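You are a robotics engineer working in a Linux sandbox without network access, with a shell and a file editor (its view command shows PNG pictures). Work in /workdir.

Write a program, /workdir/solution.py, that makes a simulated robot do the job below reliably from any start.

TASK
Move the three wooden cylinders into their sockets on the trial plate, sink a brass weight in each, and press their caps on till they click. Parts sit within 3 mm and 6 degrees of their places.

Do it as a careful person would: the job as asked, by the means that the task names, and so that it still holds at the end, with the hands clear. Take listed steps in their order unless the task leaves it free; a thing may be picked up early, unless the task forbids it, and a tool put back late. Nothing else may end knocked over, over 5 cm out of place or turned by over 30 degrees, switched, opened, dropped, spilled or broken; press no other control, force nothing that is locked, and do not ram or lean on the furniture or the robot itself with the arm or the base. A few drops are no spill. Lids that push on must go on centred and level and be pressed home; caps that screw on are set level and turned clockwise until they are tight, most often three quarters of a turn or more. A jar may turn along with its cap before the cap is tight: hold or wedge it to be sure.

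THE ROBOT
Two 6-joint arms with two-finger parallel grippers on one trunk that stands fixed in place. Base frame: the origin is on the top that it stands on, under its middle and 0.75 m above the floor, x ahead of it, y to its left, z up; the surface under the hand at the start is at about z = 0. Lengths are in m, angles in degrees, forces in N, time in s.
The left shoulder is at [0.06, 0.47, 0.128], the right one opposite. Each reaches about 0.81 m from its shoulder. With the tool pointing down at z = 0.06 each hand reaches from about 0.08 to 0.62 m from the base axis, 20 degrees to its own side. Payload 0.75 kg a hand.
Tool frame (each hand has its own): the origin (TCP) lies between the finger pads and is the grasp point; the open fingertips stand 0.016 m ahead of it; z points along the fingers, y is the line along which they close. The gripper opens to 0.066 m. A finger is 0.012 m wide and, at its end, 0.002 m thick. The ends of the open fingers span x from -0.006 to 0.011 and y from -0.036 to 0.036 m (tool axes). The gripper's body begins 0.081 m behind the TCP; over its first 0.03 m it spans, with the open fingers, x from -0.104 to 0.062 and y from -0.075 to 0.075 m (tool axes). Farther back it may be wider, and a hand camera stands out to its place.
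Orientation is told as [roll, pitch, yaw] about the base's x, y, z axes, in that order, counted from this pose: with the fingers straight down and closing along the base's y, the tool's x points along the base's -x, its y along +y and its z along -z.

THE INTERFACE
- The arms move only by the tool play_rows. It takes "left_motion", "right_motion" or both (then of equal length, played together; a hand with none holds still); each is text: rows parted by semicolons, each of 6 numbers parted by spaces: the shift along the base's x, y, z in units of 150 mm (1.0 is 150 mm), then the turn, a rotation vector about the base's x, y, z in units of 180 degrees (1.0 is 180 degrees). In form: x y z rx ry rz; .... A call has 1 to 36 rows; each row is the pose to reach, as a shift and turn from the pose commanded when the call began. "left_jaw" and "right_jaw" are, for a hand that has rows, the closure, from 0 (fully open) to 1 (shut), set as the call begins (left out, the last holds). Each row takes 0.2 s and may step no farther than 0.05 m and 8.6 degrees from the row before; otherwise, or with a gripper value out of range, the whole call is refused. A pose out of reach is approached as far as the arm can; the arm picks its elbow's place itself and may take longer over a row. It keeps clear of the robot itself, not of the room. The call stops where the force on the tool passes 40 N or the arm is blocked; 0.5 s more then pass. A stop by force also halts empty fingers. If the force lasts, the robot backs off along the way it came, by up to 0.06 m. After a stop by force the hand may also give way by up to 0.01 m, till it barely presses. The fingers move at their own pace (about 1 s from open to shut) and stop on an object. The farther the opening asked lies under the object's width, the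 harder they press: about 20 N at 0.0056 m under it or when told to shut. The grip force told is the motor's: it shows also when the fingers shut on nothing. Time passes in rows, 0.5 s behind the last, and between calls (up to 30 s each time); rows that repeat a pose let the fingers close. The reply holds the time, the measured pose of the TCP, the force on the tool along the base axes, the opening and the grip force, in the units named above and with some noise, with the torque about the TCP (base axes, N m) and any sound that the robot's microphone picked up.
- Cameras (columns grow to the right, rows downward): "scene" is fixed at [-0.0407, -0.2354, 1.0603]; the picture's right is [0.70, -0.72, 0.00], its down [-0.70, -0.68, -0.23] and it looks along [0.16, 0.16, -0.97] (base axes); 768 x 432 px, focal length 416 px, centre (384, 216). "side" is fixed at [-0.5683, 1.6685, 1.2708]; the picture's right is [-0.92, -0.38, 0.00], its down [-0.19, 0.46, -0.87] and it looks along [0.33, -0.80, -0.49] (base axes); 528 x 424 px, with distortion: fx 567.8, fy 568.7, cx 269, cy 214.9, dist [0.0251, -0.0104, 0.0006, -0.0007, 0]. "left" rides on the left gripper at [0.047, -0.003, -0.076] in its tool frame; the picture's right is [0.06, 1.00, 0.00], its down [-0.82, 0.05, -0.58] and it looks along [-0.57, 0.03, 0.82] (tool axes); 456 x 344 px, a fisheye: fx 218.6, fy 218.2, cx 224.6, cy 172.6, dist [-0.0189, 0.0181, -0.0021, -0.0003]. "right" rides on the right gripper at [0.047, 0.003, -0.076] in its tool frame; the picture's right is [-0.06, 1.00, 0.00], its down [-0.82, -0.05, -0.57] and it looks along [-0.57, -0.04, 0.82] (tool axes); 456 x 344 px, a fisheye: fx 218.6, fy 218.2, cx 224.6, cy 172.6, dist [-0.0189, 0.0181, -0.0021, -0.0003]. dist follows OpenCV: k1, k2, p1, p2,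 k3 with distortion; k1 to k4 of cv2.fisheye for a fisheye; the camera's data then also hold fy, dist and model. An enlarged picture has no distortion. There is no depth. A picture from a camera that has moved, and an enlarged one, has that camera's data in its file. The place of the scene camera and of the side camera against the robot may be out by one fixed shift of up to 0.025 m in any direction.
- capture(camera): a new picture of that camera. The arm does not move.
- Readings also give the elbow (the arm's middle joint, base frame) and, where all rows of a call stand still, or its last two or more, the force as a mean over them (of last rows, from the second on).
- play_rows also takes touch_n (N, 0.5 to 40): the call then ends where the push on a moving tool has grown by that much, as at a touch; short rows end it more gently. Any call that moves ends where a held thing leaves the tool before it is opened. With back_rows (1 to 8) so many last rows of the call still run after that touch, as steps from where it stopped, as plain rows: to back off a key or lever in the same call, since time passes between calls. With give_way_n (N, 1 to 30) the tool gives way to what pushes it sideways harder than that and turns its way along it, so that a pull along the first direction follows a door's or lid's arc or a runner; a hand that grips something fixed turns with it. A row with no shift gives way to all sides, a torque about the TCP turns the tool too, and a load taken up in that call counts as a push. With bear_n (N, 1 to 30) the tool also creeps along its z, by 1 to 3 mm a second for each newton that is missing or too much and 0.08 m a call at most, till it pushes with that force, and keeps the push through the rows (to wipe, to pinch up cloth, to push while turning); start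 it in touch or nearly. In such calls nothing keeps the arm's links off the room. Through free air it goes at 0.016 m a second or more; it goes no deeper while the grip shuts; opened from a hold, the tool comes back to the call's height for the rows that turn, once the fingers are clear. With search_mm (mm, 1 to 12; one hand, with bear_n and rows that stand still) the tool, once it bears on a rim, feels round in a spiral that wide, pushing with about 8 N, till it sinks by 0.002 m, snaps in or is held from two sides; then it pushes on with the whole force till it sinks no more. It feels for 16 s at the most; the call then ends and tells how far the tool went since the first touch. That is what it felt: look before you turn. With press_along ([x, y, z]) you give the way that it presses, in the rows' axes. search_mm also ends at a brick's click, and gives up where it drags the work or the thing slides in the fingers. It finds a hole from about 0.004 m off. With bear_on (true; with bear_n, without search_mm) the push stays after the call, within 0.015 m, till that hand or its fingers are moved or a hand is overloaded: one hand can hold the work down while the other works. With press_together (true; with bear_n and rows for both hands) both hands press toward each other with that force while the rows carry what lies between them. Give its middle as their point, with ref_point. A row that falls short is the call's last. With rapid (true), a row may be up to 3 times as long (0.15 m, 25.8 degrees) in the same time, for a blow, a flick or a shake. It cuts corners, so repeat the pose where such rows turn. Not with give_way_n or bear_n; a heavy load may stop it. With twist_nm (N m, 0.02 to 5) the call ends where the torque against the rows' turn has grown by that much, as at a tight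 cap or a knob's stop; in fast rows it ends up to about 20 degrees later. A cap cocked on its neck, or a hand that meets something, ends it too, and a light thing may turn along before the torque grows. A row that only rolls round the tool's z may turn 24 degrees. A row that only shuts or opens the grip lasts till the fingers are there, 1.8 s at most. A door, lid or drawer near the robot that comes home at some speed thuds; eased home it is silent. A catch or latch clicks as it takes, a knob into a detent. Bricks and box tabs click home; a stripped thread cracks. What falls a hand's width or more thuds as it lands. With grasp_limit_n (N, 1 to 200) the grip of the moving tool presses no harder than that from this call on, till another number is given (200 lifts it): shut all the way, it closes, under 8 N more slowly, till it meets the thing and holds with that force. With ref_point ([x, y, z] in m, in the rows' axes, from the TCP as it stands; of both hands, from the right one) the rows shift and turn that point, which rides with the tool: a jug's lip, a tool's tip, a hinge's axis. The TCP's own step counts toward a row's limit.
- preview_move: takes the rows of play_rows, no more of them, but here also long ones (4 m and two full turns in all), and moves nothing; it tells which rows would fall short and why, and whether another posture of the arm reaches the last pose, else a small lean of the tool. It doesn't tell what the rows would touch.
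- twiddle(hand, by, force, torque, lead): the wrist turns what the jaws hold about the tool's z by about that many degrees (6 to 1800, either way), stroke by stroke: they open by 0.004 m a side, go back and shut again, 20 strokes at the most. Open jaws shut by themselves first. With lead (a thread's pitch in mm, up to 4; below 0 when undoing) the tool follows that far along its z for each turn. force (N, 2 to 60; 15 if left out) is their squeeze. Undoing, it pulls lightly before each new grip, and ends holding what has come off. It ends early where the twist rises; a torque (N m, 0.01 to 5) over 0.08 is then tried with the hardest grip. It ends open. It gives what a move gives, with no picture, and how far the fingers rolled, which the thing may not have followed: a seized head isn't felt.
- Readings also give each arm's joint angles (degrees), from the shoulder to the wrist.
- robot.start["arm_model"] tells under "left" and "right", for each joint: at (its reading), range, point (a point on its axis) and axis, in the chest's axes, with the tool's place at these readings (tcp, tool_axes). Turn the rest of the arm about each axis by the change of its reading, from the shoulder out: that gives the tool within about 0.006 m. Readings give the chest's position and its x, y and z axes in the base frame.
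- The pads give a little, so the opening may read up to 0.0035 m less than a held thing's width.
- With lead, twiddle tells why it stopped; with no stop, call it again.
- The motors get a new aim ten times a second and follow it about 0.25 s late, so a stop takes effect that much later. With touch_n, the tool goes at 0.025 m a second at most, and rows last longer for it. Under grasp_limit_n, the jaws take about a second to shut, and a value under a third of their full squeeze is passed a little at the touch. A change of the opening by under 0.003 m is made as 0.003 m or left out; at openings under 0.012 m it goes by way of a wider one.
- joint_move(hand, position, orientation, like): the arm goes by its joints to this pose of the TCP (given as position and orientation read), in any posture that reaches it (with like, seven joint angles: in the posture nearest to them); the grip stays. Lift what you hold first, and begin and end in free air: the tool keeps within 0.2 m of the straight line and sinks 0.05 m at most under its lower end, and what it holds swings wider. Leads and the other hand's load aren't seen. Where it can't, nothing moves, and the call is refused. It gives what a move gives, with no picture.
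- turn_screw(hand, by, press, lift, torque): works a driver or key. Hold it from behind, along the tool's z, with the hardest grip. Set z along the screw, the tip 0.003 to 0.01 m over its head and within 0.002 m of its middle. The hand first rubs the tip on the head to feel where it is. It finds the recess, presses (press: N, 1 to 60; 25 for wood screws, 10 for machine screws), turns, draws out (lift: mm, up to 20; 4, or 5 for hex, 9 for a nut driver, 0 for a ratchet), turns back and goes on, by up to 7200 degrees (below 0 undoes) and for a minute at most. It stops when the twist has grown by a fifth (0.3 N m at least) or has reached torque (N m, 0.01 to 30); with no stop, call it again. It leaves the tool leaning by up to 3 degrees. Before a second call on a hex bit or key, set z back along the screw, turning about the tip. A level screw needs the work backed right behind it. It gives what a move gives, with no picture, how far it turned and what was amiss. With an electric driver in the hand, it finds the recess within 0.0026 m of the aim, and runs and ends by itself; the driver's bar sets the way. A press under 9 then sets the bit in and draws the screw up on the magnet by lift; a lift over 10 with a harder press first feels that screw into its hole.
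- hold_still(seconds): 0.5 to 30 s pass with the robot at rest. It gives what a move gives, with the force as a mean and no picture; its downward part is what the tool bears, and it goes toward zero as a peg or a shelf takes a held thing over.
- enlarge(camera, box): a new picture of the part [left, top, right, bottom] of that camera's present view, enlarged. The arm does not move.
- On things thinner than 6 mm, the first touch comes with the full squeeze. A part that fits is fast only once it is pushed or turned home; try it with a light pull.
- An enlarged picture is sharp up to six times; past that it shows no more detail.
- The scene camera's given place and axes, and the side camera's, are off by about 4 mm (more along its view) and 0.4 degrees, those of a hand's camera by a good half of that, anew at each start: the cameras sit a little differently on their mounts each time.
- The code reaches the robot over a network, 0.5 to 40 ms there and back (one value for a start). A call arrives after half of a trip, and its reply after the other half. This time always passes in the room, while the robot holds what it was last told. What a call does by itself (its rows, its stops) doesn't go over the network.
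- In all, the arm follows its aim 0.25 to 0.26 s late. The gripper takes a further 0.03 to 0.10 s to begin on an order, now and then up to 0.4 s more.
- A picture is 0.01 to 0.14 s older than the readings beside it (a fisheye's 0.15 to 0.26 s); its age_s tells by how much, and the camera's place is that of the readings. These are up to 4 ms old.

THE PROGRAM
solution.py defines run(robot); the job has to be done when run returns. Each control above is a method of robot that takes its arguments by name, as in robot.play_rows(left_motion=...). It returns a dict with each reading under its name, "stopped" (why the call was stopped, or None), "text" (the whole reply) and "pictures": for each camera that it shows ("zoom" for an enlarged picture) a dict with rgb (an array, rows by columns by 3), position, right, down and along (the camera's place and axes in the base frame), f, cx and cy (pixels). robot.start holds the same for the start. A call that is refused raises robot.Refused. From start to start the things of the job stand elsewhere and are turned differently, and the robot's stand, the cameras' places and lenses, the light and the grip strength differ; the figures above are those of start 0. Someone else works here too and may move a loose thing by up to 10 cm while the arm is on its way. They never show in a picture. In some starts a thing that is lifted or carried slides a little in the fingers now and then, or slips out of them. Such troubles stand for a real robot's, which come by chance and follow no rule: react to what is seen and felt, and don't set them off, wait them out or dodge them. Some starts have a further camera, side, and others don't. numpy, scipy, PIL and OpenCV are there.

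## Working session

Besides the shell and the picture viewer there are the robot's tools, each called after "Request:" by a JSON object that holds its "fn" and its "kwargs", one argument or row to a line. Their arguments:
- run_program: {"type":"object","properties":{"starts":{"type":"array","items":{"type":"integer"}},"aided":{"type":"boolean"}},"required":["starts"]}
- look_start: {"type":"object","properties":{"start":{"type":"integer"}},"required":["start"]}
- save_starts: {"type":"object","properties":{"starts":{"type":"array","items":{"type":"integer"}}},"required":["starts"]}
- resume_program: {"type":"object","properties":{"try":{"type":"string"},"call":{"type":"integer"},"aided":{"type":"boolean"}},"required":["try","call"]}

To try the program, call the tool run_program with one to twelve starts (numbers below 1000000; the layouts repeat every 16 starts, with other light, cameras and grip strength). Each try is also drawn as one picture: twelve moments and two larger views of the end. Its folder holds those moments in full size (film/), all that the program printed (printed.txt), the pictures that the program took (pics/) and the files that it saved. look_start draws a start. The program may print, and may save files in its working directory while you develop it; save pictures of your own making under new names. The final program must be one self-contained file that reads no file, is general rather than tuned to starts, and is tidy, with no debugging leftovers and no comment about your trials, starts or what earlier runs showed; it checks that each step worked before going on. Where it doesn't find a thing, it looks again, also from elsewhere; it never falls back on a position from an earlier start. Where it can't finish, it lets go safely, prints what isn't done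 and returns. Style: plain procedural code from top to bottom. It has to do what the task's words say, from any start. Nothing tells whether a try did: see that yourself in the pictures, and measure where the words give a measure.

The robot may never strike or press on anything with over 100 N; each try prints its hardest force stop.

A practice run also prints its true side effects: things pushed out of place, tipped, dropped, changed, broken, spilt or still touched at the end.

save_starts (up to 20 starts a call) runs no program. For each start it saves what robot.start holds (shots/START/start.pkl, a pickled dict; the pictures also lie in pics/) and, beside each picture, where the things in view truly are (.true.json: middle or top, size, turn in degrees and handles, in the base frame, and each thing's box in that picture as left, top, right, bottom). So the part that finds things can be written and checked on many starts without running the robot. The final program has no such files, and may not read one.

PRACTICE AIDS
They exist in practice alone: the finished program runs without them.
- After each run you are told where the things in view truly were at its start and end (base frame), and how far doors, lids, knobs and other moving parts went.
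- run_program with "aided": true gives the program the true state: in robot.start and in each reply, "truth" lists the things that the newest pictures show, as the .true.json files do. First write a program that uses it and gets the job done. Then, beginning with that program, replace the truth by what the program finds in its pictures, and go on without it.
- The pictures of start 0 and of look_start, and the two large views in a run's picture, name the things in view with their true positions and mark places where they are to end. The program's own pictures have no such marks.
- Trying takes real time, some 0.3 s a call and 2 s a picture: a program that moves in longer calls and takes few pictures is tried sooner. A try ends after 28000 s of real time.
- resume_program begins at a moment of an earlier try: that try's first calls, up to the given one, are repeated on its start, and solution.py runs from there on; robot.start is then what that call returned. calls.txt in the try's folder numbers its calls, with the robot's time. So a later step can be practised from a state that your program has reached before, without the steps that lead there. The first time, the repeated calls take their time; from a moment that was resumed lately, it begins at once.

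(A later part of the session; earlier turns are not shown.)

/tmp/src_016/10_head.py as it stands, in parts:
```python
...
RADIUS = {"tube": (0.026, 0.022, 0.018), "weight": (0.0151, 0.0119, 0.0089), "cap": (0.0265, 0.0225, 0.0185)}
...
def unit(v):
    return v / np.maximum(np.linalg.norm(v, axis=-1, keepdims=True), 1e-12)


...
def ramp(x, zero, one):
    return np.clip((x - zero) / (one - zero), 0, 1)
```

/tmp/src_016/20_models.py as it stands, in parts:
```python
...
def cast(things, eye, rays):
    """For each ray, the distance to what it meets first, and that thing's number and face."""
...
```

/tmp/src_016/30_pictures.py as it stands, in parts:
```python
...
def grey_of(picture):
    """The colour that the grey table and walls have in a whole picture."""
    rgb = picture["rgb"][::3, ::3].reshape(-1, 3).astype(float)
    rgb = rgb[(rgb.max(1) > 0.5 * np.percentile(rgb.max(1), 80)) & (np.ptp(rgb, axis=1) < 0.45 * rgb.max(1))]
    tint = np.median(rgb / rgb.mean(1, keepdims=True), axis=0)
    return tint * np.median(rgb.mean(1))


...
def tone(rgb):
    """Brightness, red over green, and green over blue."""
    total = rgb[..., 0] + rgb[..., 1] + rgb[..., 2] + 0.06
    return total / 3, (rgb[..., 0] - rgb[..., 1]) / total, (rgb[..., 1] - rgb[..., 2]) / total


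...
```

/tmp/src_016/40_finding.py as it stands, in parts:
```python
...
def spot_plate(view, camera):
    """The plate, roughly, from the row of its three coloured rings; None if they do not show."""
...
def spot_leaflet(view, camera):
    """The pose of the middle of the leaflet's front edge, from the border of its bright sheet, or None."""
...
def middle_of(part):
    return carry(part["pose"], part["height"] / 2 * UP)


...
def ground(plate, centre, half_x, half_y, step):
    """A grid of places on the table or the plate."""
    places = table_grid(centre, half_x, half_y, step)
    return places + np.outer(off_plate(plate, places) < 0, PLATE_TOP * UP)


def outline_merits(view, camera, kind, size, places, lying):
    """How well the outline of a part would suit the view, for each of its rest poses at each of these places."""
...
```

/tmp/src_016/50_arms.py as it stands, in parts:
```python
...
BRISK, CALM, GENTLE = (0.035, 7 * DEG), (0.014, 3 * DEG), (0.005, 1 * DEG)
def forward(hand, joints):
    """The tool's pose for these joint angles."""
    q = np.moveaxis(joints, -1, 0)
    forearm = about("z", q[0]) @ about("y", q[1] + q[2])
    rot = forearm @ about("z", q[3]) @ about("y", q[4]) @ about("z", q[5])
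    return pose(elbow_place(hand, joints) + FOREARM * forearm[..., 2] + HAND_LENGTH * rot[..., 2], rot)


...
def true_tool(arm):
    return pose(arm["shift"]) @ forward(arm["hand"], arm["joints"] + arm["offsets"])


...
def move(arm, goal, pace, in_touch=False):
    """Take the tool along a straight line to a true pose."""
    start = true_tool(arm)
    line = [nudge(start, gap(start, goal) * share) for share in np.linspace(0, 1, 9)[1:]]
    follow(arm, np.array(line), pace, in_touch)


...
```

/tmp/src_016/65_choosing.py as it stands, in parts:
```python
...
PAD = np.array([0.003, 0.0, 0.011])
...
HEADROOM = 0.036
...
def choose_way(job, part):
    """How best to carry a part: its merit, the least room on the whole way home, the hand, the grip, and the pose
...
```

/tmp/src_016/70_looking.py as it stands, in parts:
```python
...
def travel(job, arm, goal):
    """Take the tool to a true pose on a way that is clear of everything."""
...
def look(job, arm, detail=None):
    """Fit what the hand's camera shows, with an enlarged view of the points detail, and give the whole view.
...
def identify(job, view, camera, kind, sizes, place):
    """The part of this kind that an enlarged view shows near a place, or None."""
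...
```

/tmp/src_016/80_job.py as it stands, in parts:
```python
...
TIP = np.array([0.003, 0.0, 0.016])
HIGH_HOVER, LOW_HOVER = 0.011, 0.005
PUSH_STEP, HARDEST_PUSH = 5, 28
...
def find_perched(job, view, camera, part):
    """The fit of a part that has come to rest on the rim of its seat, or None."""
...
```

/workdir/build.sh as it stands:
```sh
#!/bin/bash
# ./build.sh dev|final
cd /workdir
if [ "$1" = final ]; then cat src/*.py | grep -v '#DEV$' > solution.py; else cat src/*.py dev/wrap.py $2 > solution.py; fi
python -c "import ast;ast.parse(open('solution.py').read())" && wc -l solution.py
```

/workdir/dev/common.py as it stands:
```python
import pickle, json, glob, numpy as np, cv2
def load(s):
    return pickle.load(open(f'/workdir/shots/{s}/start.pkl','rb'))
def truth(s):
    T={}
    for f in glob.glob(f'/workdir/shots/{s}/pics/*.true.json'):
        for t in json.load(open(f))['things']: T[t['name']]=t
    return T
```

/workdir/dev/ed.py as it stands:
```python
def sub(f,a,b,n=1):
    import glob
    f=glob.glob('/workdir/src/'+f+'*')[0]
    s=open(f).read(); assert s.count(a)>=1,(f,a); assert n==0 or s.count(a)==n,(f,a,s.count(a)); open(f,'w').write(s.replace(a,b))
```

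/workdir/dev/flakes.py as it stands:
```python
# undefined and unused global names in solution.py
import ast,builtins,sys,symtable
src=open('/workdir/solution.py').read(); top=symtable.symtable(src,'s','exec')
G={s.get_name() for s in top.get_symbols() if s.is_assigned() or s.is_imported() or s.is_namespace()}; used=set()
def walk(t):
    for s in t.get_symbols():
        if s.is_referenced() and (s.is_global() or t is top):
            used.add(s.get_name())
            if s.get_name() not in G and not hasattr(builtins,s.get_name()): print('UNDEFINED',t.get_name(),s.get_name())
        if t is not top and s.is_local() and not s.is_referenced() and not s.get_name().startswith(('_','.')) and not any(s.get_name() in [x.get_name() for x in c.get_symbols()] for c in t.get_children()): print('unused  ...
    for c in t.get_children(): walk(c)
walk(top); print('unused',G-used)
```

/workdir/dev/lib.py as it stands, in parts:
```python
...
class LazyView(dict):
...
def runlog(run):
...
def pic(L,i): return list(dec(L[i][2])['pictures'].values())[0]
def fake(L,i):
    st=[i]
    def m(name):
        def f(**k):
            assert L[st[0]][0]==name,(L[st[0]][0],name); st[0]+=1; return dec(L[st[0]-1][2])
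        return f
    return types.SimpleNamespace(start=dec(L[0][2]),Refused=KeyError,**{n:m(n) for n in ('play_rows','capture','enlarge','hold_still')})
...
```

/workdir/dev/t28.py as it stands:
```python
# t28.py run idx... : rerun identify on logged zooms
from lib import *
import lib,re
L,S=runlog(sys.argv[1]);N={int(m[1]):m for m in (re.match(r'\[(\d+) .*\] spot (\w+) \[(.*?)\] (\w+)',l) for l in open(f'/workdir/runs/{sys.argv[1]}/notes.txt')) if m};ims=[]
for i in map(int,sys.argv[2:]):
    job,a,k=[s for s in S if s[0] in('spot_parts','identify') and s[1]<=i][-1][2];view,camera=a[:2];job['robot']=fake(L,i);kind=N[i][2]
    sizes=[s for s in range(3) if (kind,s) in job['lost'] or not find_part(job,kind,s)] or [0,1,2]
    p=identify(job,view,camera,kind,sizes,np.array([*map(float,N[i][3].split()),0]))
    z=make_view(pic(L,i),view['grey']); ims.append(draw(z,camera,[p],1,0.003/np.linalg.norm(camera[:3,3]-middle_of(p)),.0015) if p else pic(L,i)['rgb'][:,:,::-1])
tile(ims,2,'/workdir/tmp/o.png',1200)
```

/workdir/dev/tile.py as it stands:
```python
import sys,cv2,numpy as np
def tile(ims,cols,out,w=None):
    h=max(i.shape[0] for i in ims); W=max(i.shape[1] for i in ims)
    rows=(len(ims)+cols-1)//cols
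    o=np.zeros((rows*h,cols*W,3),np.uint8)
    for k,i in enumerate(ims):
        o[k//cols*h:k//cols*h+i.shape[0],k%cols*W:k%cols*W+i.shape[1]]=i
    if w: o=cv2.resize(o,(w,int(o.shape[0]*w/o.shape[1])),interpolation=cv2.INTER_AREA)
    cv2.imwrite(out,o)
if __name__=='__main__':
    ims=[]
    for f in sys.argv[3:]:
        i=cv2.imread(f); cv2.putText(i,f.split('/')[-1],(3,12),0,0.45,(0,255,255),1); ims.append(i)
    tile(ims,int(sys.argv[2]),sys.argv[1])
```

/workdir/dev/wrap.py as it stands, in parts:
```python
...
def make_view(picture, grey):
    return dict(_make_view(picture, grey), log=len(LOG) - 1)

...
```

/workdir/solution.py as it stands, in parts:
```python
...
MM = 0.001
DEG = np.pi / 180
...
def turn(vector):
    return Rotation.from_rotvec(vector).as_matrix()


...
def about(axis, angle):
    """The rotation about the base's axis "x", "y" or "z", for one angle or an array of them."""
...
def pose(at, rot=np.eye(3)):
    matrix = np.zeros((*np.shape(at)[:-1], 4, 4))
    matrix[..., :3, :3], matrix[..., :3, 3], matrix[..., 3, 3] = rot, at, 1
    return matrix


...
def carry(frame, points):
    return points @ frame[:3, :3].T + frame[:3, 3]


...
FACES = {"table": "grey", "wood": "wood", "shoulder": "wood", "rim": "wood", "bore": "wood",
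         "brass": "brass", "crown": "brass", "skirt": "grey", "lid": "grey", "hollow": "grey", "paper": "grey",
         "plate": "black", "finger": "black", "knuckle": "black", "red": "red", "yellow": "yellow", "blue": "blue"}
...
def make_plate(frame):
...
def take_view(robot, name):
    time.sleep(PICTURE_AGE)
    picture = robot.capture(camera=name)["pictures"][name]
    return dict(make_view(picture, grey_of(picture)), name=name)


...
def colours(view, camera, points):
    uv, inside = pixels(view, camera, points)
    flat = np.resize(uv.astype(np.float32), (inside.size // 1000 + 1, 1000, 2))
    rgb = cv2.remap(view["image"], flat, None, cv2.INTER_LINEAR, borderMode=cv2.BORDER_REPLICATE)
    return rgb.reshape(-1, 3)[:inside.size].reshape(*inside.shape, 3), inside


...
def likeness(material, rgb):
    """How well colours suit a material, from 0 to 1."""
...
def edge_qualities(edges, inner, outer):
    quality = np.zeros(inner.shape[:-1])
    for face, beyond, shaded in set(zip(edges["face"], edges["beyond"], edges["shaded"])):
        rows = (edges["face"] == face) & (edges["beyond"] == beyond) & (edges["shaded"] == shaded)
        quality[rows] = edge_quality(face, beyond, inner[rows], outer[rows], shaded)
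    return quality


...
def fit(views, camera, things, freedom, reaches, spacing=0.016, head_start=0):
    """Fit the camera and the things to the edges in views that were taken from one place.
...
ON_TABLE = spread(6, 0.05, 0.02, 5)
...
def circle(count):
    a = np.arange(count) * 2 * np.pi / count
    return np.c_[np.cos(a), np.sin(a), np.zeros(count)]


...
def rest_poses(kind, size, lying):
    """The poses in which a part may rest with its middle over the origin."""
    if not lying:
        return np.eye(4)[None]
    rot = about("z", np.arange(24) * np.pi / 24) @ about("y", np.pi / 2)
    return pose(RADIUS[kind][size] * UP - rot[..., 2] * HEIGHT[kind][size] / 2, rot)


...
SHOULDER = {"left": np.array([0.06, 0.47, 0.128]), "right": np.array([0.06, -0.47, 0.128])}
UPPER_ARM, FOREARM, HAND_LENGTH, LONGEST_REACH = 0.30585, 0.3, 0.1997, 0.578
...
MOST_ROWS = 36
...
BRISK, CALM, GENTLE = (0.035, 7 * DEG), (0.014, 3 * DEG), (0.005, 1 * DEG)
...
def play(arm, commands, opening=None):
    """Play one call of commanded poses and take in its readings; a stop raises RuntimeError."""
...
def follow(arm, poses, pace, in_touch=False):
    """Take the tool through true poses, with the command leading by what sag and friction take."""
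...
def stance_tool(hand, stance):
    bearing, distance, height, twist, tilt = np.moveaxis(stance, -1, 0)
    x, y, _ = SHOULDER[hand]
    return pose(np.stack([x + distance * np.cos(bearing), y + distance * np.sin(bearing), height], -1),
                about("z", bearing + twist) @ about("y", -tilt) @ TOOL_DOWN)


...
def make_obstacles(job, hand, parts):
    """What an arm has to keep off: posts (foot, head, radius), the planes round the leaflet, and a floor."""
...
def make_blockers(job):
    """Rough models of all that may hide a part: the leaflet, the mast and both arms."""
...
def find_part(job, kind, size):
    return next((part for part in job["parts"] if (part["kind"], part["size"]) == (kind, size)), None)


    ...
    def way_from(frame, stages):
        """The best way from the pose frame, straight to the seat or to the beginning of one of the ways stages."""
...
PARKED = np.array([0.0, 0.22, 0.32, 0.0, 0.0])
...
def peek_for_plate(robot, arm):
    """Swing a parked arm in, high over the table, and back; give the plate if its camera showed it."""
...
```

```bash
cd /workdir/dev; python - <<'E'
from ed import sub
sub('50','MOST_ROWS = 36\n','MOST_ROWS, TOUCH_NEWTONS = 36, 12\n')
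sub('50','    if not in_touch:\n','    if not in_touch and arm["push"] < TOUCH_NEWTONS:\n')
sub('50','''"""Move to a true pose, and again while the tool has come to rest farther off than near."""''','''"""Move to a true pose, and again while the tool has come to rest in free air farther off than near."""''')
sub('50','''        move(arm, goal, GENTLE if attempt else CALM)
''','''        move(arm, goal, GENTLE if attempt else CALM)
        if arm["push"] > TOUCH_NEWTONS:
            break
''')
sub('80','HIGH_HOVER, LOW_HOVER = 0.011, 0.005','HIGH_HOVER, LOW_HOVER, LOWEST_HOLD = 0.011, 0.005, 0.011')
sub('80','''    heights, height = [lift - HEADROOM + HIGH_HOVER + (TIP - PAD)[2], 0], None
''','''    heights = [lift - HEADROOM + HIGH_HOVER + (TIP - PAD)[2], max(LOWEST_HOLD - middle_of(part)[2], 0)]
    height = None
''')
sub('40','''    _, owner, _ = cast([part, *others], eye, unit(np.vstack([inner, outer]) - eye))''','''    _, owner, face = cast([part, *others], eye, unit(np.vstack([inner, outer]) - eye))''')
sub('40','''ramp(tone(rgb)[0] / light_beside, 1.05, 1.25)
''','''ramp(tone(rgb)[0] / light_beside, 1.05, 1.25)
        suits[face[:len(inner)] == "hollow"] = 1
''')
sub('80','''    camera = true_tool(arm) @ arm["mount"]
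    if seated:
        found = find_perched(job, view, camera, part)
    elif (part["kind"], part["size"]) in job["lost"] or part["seen"]["support"] < 0.7:
        found = identify(job, view, camera, part["kind"], [part["size"]], middle_of(part) * [1, 1, 0])
    else:
        found = part["seen"]
''','''    camera, found = true_tool(arm) @ arm["mount"], part["seen"] if part["seen"]["support"] > 0.7 else None
    if seated:
        found = find_perched(job, view, camera, part)
    elif not found or (part["kind"], part["size"]) in job["lost"]:
        found = identify(job, view, camera, part["kind"], [part["size"]], middle_of(part) * [1, 1, 0]) or found
''')
sub('80','''        job["disproved"].clear()
''','''        job.update(disproved=[], troubles=job["troubles"] + FAILED_SEARCH)
''')
sub('80','''# ---------------------------------------------------------------- the job

MOST_TROUBLES = 10
''','''# ---------------------------------------------------------------- the job
''')
sub('80','''PUSH_STEP, HARDEST_PUSH = 5, 28
''','''PUSH_STEP, HARDEST_PUSH = 5, 28

# The job is given up after so many troubles without a part getting home; a failed search counts as several.
MOST_TROUBLES, FAILED_SEARCH = 10, 5
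''')
E
cat > t36.py <<'E'
from lib import *
import tracemalloc,lib
L,S=runlog('019_start110')
def prof(name,f):
    tracemalloc.start();t=time.process_time();r=f();print(name,'MB',tracemalloc.get_traced_memory()[1]>>20,'cpu',round(time.process_time()-t,2));tracemalloc.stop();return r
s=[s for s in S if s[0]=='spot_parts'][0];job,(view,camera),_=s[2];view['image'];view=dict(view)
prof('plate',lambda:spot_plate(view,camera));prof('leaflet',lambda:spot_leaflet(view,camera))
places = ground(job["plate"], job["plate"]["pose"][:3, 3] - (0.04, 0, 0), 0.36, 0.6, 0.003)
for kind in RADIUS:
    for ly in (0,1): prof(f'{kind}{ly}',lambda:outline_merits(view,camera,kind,0,places,ly))
s=[s for s in S if s[0]=='look'][0];job,a,k=s[2];job['robot']=fake(L,s[1]);prof('look',lambda:look(job,*a))
s=[s for s in S if s[0]=='choose_way'][0];job,a,k=s[2];prof('way',lambda:choose_way(job,*a))
s=[s for s in S if s[0]=='travel'][3];job,a,k=s[2];lib.follow=lambda *a:0;prof('travel',lambda:travel(job,*a))
E
python t36.py; python t28.py 019_start111 846 949 965 1020
```

```text
plate MB 95 cpu 0.53
leaflet MB 10 cpu 0.09
tube0 MB 9 cpu 0.01
tube1 MB 26 cpu 0.18
weight0 MB 9 cpu 0.01
weight1 MB 20 cpu 0.06
cap0 MB 200 cpu 0.27
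cap1 MB 323 cpu 8.86
   look 0 d [ 5.  -8.   2.5] [0.7 3.  2. ] p:0.94/281 t0:0.88/34 t2:1.00/12 t1:1.00/76 w2:0.91/33 w1:0.97/30 c0:1.00/15 c2:1.00/15 c1:1.00/9
look MB 182 cpu 1.29
way MB 1 cpu 1.9
travel right to [ 0.28 -0.47  0.32] room [105.  83.  83.]
travel MB 48 cpu 0.36
spot cap [0.22 0.23] right 0.00 0U:0.62,1.0,0.4
spot cap [0.18 0.2 ] left 0.77 0D:0.77,1.0,0.8 0U:0.60,1.0,0.2 0L:0.51,1.0,0.1
spot cap [0.18 0.2 ] scene 1.00 0D:1.00,0.9,1.0 0L:0.59,0.8,0.1 0L:0.51,0.7,0.1
spot cap [0.18 0.2 ] left 0.98 0D:0.98,1.0,1.0
```

```bash
cd /workdir/dev; python - <<'E'
from ed import sub
sub('40','''    rows = np.nonzero(seen & (likeness(FACES[face], rgb) > 0.1))[0]
    pixel = np.linalg.norm(places[rows] - eye, axis=1)[:, None, None] / view["focal"][0]
    margin = np.maximum(0.004 if kind == "tube" else 0.0025, 1.4 * pixel)
    frames = rest_poses(kind, size, lying)
    merits = np.zeros((len(frames), len(places)))
    for frame, merit in zip(frames, merits):
''','''    likely = np.nonzero(seen & (likeness(FACES[face], rgb) > 0.1))[0]
    frames = rest_poses(kind, size, lying)
    merits = np.zeros((len(frames), len(places)))
    for (frame, merit), rows in product(zip(frames, merits), batches(likely, 2000)):
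        pixel = np.linalg.norm(places[rows] - eye, axis=1)[:, None, None] / view["focal"][0]
        margin = np.maximum(0.004 if kind == "tube" else 0.0025, 1.4 * pixel)
''')
sub('10','''    return np.clip((x - zero) / (one - zero), 0, 1)
''','''    return np.clip((x - zero) / (one - zero), 0, 1)


def batches(items, most):
    return [items[first:first + most] for first in range(0, len(items), most)]
''')
sub('50','''    for first in range(0, len(commands), MOST_ROWS):
        play(arm, commands[first:first + MOST_ROWS])
''','''    for batch in batches(commands, MOST_ROWS):
        play(arm, batch)
''')
sub('30','''    inner, outer = (colours(view, camera, eye + (turn(trials) @ (rays + s * edges["normal"]).T).transpose(2, 0, 1))[0]
                    for s in (-margin, margin))
    merit = edge_qualities(edges, inner, outer).mean(0) - 0.04 * (np.linalg.norm(trials, axis=1) / reach) ** 2
''','''    merit = -0.04 * (np.linalg.norm(trials, axis=1) / reach) ** 2
    for rows in batches(np.arange(len(trials)), 300):
        turned = [turn(trials[rows]) @ (rays + s * edges["normal"]).T for s in (-margin, margin)]
        inner, outer = (colours(view, camera, eye + sights.transpose(2, 0, 1))[0] for sights in turned)
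        merit[rows] += edge_qualities(edges, inner, outer).mean(0)
''')
E
python t36.py; cd ..; ./build.sh final; awk 'length>120 {print FILENAME": "FNR": "$0}' solution.py
```

```text
plate MB 95 cpu 0.62
leaflet MB 10 cpu 0.1
tube0 MB 9 cpu 0.01
tube1 MB 26 cpu 0.21
weight0 MB 9 cpu 0.01
weight1 MB 20 cpu 0.07
cap0 MB 9 cpu 0.22
cap1 MB 27 cpu 7.14
   look 0 d [ 5.  -8.   2.5] [0.7 3.  2. ] p:0.94/281 t0:0.88/34 t2:1.00/12 t1:1.00/76 w2:0.91/33 w1:0.97/30 c0:1.00/15 c2:1.00/15 c1:1.00/9
look MB 8 cpu 1.14
way MB 1 cpu 1.52
travel right to [ 0.28 -0.47  0.32] room [105.  83.  83.]
travel MB 48 cpu 0.32
1738 solution.py
solution.py: 549:                 best, plate = merit, make_plate(pose(centres[1] * [1, 1, 0], about("z", np.arctan2(-pitch[0], pitch[1]))))
solution.py: 565:             (inner, seen), (outer, _) = (colours(paper, camera, grid[:, None] + (border + s * outward) @ about("z", trial).T)
solution.py: 647:             fit([view], camera, [trial, *others], {0: ON_TABLE}, np.array([6, 3, 1.5]) * MM / distance, 0.003 / distance)
solution.py: 656:     inner, outer = (carry(part["pose"], (r * circle(8) + levels).reshape(-1, 3)) for r in (0.65 * radius, radius + 0.006))
solution.py: 706:     elbow = np.arccos(np.clip((x * x + y * y + z * z - UPPER_ARM ** 2 - FOREARM ** 2) / (2 * UPPER_ARM * FOREARM), -1, 1))
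solution.py: 907:     return np.concatenate(centres, 1), np.r_[local[:, 3], np.array([55, 50, 40, 40, 45, 45, 52, 40, 40, 50]) * MM], joints
solution.py: 981:     knots, line = np.r_[0, 0, 0, 1, 2, 3, 3, 3] / 3, ends[0] + np.array([[0], [1], [3], [5], [6]]) / 6 * np.diff(ends, axis=0)
solution.py: 1148:             headings = pose(np.zeros((12, 3)), about("z", np.arange(12) * np.pi / 6)) @ rest_poses(part["kind"], part["size"], True)[0]
solution.py: 1149:             lying = [dict(way_from(pose(spot) @ heading, [stage]), penalty=0) for (spot, room, _), stage in zip(spots, standing)
solution.py: 1302:     return [job["plate"], *make_blockers(job), *(part for part in job["parts"] if (part["kind"], part["size"]) != (kind, size))]
solution.py: 1354:                     job["parts"] = [other for other in job["parts"] if other is not find_part(job, kind, part["size"])] + [part]
solution.py: 1503:         if arm["clicked"] or max(np.hypot(*off[:2]) / (3 * MM), abs(off[2]) / (4 * MM), lean / (2 * DEG)) < 1 + attempt / 8:
solution.py: 1550:     """Bring the held part into its seat: a tube to the bottom, a weight as far as the fingers go, a cap till it clicks."""
solution.py: 1718:     print("Not done: " + "; ".join(undone) if undone else "All three cylinders are in their sockets, weighted and capped.")
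```

```bash
cd /workdir; grep -h "leaflet" runs/*/notes.txt | grep -c "^\[.*plate"; grep -l "leaflet None" runs/*/notes.txt; cd dev; cat > t37.py <<'E'
from lib import *
for run in sys.argv[1:]:
    L,S=runlog(run)
    s=[s for s in S if s[0]=='spot_parts'][0];job=s[2][0];print(run,job['leaflet'][:3,3])
    n=0
    for s in S:
        if s[0]=='look':
            arm=s[2][1][0];t=forward(arm['hand'],arm['joints'])
            if t[2,3]>0.25 and not arm['held'] and n<5:
                n+=1;p=pic(L,s[1]);v=make_view(p,grey_of(p));r=spot_leaflet(v,t@arm['mount']);print('  ',s[1],arm['hand'],t[:3,3],None if r is None else r[:3,3])
E
python t37.py 016_start1 016_start3 016_start5 016_start9 016_start12 019_start110
```

```text
39
016_start1 [ 0.41 -0.02  0.  ]
   15 left [0.17 0.11 0.26] [ 0.4  -0.03  0.  ]
   16 left [0.17 0.11 0.26] [ 0.4  -0.03  0.  ]
   19 right [ 0.16 -0.17  0.26] [ 0.4  -0.01  0.  ]
   20 right [ 0.16 -0.17  0.26] [ 0.4  -0.01  0.  ]
   424 left [0.21 0.07 0.26] [ 0.41 -0.03  0.  ]
016_start3 [ 0.48 -0.12  0.  ]
   22 left [0.25 0.1  0.25] [ 0.67 -0.19  0.  ]
   23 left [0.25 0.1  0.25] [ 0.67 -0.19  0.  ]
   24 left [0.25 0.1  0.25] [ 0.68 -0.2   0.  ]
   40 right [ 0.24 -0.16  0.25] [ 0.5  -0.14  0.  ]
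   41 right [ 0.24 -0.16  0.25] [ 0.5  -0.14  0.  ]
016_start5 [ 0.54 -0.06  0.  ]
   15 left [0.26 0.07 0.25] [ 0.51 -0.06  0.  ]
   16 left [0.26 0.07 0.25] [ 0.51 -0.06  0.  ]
   19 right [ 0.23 -0.2   0.25] [ 0.51 -0.03  0.  ]
   20 right [ 0.23 -0.2   0.25] [ 0.51 -0.04  0.  ]
   298 left [0.32 0.03 0.26] [ 0.52 -0.06  0.  ]
016_start9 [ 0.45 -0.11  0.  ]
   19 left [0.22 0.14 0.26] [ 0.48 -0.12  0.  ]
   20 left [0.22 0.14 0.26] [ 0.48 -0.12  0.  ]
   21 left [0.22 0.14 0.26] [ 0.48 -0.1   0.  ]
   32 right [ 0.24 -0.16  0.26] [ 0.47 -0.14  0.  ]
   33 right [ 0.24 -0.16  0.26] [ 0.47 -0.14  0.  ]
016_start12 [ 0.54 -0.04  0.  ]
   15 left [0.25 0.12 0.25] [ 0.53 -0.1   0.  ]
   16 left [0.25 0.12 0.25] [ 0.53 -0.1   0.  ]
   19 right [ 0.24 -0.16  0.25] [ 0.52 -0.03  0.  ]
   20 right [ 0.24 -0.16  0.25] [ 0.52 -0.03  0.  ]
   266 left [0.31 0.07 0.26] [ 0.54 -0.06  0.  ]
019_start110 [0.4  0.03 0.  ]
   17 left [0.17 0.11 0.26] [0.42 0.   0.  ]
   18 left [0.17 0.11 0.26] [0.42 0.   0.  ]
   19 left [0.17 0.11 0.26] [0.43 0.   0.  ]
   23 right [ 0.16 -0.17  0.26] [0.42 0.09 0.  ]
   24 right [ 0.16 -0.17  0.26] [0.42 0.09 0.  ]
```

```bash
cd /workdir/dev; python - <<'E'
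from ed import sub
sub('70','''def peek_for_plate(robot, arm):
    """Swing a parked arm in, high over the table, and back; give the plate if its camera showed it."""
    stances = np.linspace(PARKED, PARKED - np.sign(SHOULDER[arm["hand"]][1]) * np.array([65 * DEG, 0, 0, 0, 0]), 12)
    path = stance_tool(arm["hand"], stances)
    follow(arm, path, BRISK)
    plate = spot_plate(take_view(robot, arm["hand"]), true_tool(arm) @ arm["mount"])
    follow(arm, path[::-1], BRISK)
    return plate
''','''def spot_or_peek(job, spot, view, camera):
    """What spot finds in a view; failing that, each parked arm swings in high over the table to look for it."""
    found = spot(view, camera)
    for hand, arm in job["arms"].items():
        if found is None:
            swung = PARKED - np.sign(SHOULDER[hand][1]) * np.array([65 * DEG, 0, 0, 0, 0])
            path = stance_tool(hand, np.linspace(PARKED, swung, 12))
            follow(arm, path, BRISK)
            found = spot(take_view(job["robot"], hand), true_tool(arm) @ arm["mount"])
            follow(arm, path[::-1], BRISK)
    return found
''')
sub('70','''    plate = spot_plate(view, camera)
    for arm in job["arms"].values():
        plate = plate or peek_for_plate(robot, arm)
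''','''    plate = spot_or_peek(job, spot_plate, view, camera)
''')
sub('70','''    leaflet = spot_leaflet(view, camera)
''','''    leaflet = spot_or_peek(job, spot_leaflet, view, camera)
''')
sub('70','''    if leaflet is None:
        leaflet =''','''    if leaflet is None:
        # A leaflet that no camera shows may stand anywhere behind the plate, so the arms keep out of there.
        leaflet =''')
sub('40','''                best, plate = merit, make_plate(pose(centres[1] * [1, 1, 0], about("z", np.arctan2(-pitch[0], pitch[1]))))
''','''                yaw = np.arctan2(-pitch[0], pitch[1])
                best, plate = merit, make_plate(pose(centres[1] * [1, 1, 0], about("z", yaw)))
''')
sub('40','''            (inner, seen), (outer, _) = (colours(paper, camera, grid[:, None] + (border + s * outward) @ about("z", trial).T)
                                         for s in (-margin, margin))
''','''            outlines = [(border + s * outward) @ about("z", trial).T for s in (-margin, margin)]
            (inner, seen), (outer, _) = (colours(paper, camera, grid[:, None] + outline) for outline in outlines)
''')
sub('40','''        for trial in trials:
            fit([view], camera, [trial, *others], {0: ON_TABLE}, np.array([6, 3, 1.5]) * MM / distance, 0.003 / distance)
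''','''        reaches = np.array([6, 3, 1.5]) * MM / distance
        for trial in trials:
            fit([view], camera, [trial, *others], {0: ON_TABLE}, reaches, 3 * MM / distance)
''')
sub('40','''    inner, outer = (carry(part["pose"], (r * circle(8) + levels).reshape(-1, 3)) for r in (0.65 * radius, radius + 0.006))
''','''    inner, outer = (carry(part["pose"], (r * circle(8) + levels).reshape(-1, 3))
                    for r in (0.65 * radius, radius + 0.006))
''')
sub('50','''    elbow = np.arccos(np.clip((x * x + y * y + z * z - UPPER_ARM ** 2 - FOREARM ** 2) / (2 * UPPER_ARM * FOREARM), -1, 1))
''','''    cosine = (x * x + y * y + z * z - UPPER_ARM ** 2 - FOREARM ** 2) / (2 * UPPER_ARM * FOREARM)
    elbow = np.arccos(np.clip(cosine, -1, 1))
''')
sub('60','''np.r_[local[:, 3], np.array([55, 50, 40, 40, 45, 45, 52, 40, 40, 50]) * MM], joints''','''np.r_[local[:, 3], ARM_RADII], joints''')
sub('60','''AMPLE = 0.03
''','''# The radii of six balls from the elbow to the wrist, and of four from the elbow to the shoulder.
ARM_RADII = np.array([55, 50, 40, 40, 45, 45, 52, 40, 40, 50]) * MM
AMPLE = 0.03
''')
sub('60','''    knots, line = np.r_[0, 0, 0, 1, 2, 3, 3, 3] / 3, ends[0] + np.array([[0], [1], [3], [5], [6]]) / 6 * np.diff(ends, axis=0)
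''','''    knots = np.r_[0, 0, 0, 1, 2, 3, 3, 3] / 3
    line = ends[0] + np.outer((0, 1, 3, 5, 6), ends[1] - ends[0]) / 6
''')
sub('65','''            headings = pose(np.zeros((12, 3)), about("z", np.arange(12) * np.pi / 6)) @ rest_poses(part["kind"], part["size"], True)[0]
            lying = [dict(way_from(pose(spot) @ heading, [stage]), penalty=0) for (spot, room, _), stage in zip(spots, standing)
                     if room > part["height"] / 2 + 0.015 and stage["room"] > 0 for heading in headings]
''','''            on_its_side = rest_poses(part["kind"], part["size"], True)[0]
            lying = [dict(way_from(pose(spot, heading) @ on_its_side, [stage]), penalty=0)
                     for (spot, room, _), stage in zip(spots, standing)
                     if room > part["height"] / 2 + 0.015 and stage["room"] > 0
                     for heading in about("z", np.arange(12) * np.pi / 6)]
''')
sub('70','''    return [job["plate"], *make_blockers(job), *(part for part in job["parts"] if (part["kind"], part["size"]) != (kind, size))]
''','''    return [job["plate"], *make_blockers(job), *other_parts(job, find_part(job, kind, size))]
''')
sub('70','''job["parts"] = [other for other in job["parts"] if other is not find_part(job, kind, part["size"])] + [part]''','''job["parts"] = [*other_parts(job, find_part(job, kind, part["size"])), part]''')
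sub('70','''    job["parts"] = [other for other in job["parts"] if other is not part]
''','''    job["parts"] = other_parts(job, part)
''')
sub('70','''make_obstacles(job, hand, [part for part in job["parts"] if part is not held])''','''make_obstacles(job, hand, other_parts(job, held))''')
sub('70','''def missing_parts(''','''def other_parts(job, part):
    return [other for other in job["parts"] if other is not part]


def missing_parts(''')
sub('80','''        if arm["clicked"] or max(np.hypot(*off[:2]) / (3 * MM), abs(off[2]) / (4 * MM), lean / (2 * DEG)) < 1 + attempt / 8:
''','''        worst = max(np.hypot(*off[:2]) / (3 * MM), abs(off[2]) / (4 * MM), lean / (2 * DEG))
        if arm["clicked"] or worst < 1 + attempt / 8:
''')
sub('80','''a tube to the bottom, a weight as far as the fingers go, a cap till it clicks."""''','''a tube to the bottom, a weight as far as the fingers go, a cap home."""''')
sub('80','''    print("Not done: " + "; ".join(undone) if undone else "All three cylinders are in their sockets, weighted and capped.")
''','''    if undone:
        print("Not done: " + "; ".join(undone))
    else:
        print("All three cylinders are in their sockets, weighted and capped.")
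''')
E
cd ..; ./build.sh final; awk 'length>120 {print FNR": "$0}' solution.py; python dev/flakes.py; ./build.sh dev
```

```text
1757 solution.py
unused local make_fingers opening
unused local make_fingers side
unused local some rows
unused local spot_plate grid
unused local spot_leaflet border
unused local spot_leaflet outward
unused local follow pace
unused local follow stations
unused local move goal
unused local move start
unused local load_balls grip
unused local grips_for level
unused local obstacles_round part
unused local obstacles_round seated
unused local choose_way on_its_side
unused local rooms frame
unused local rooms grips
unused local rooms seated
unused local rooms wanted
unused local rooms side
unused local rooms hand
unused local surround place
unused local surround radius
unused local other_parts part
unused local missing_parts job
unused local find_perched seat
unused local unplaced job
unused local unplaced kind
unused {'run'}
1866 solution.py
```

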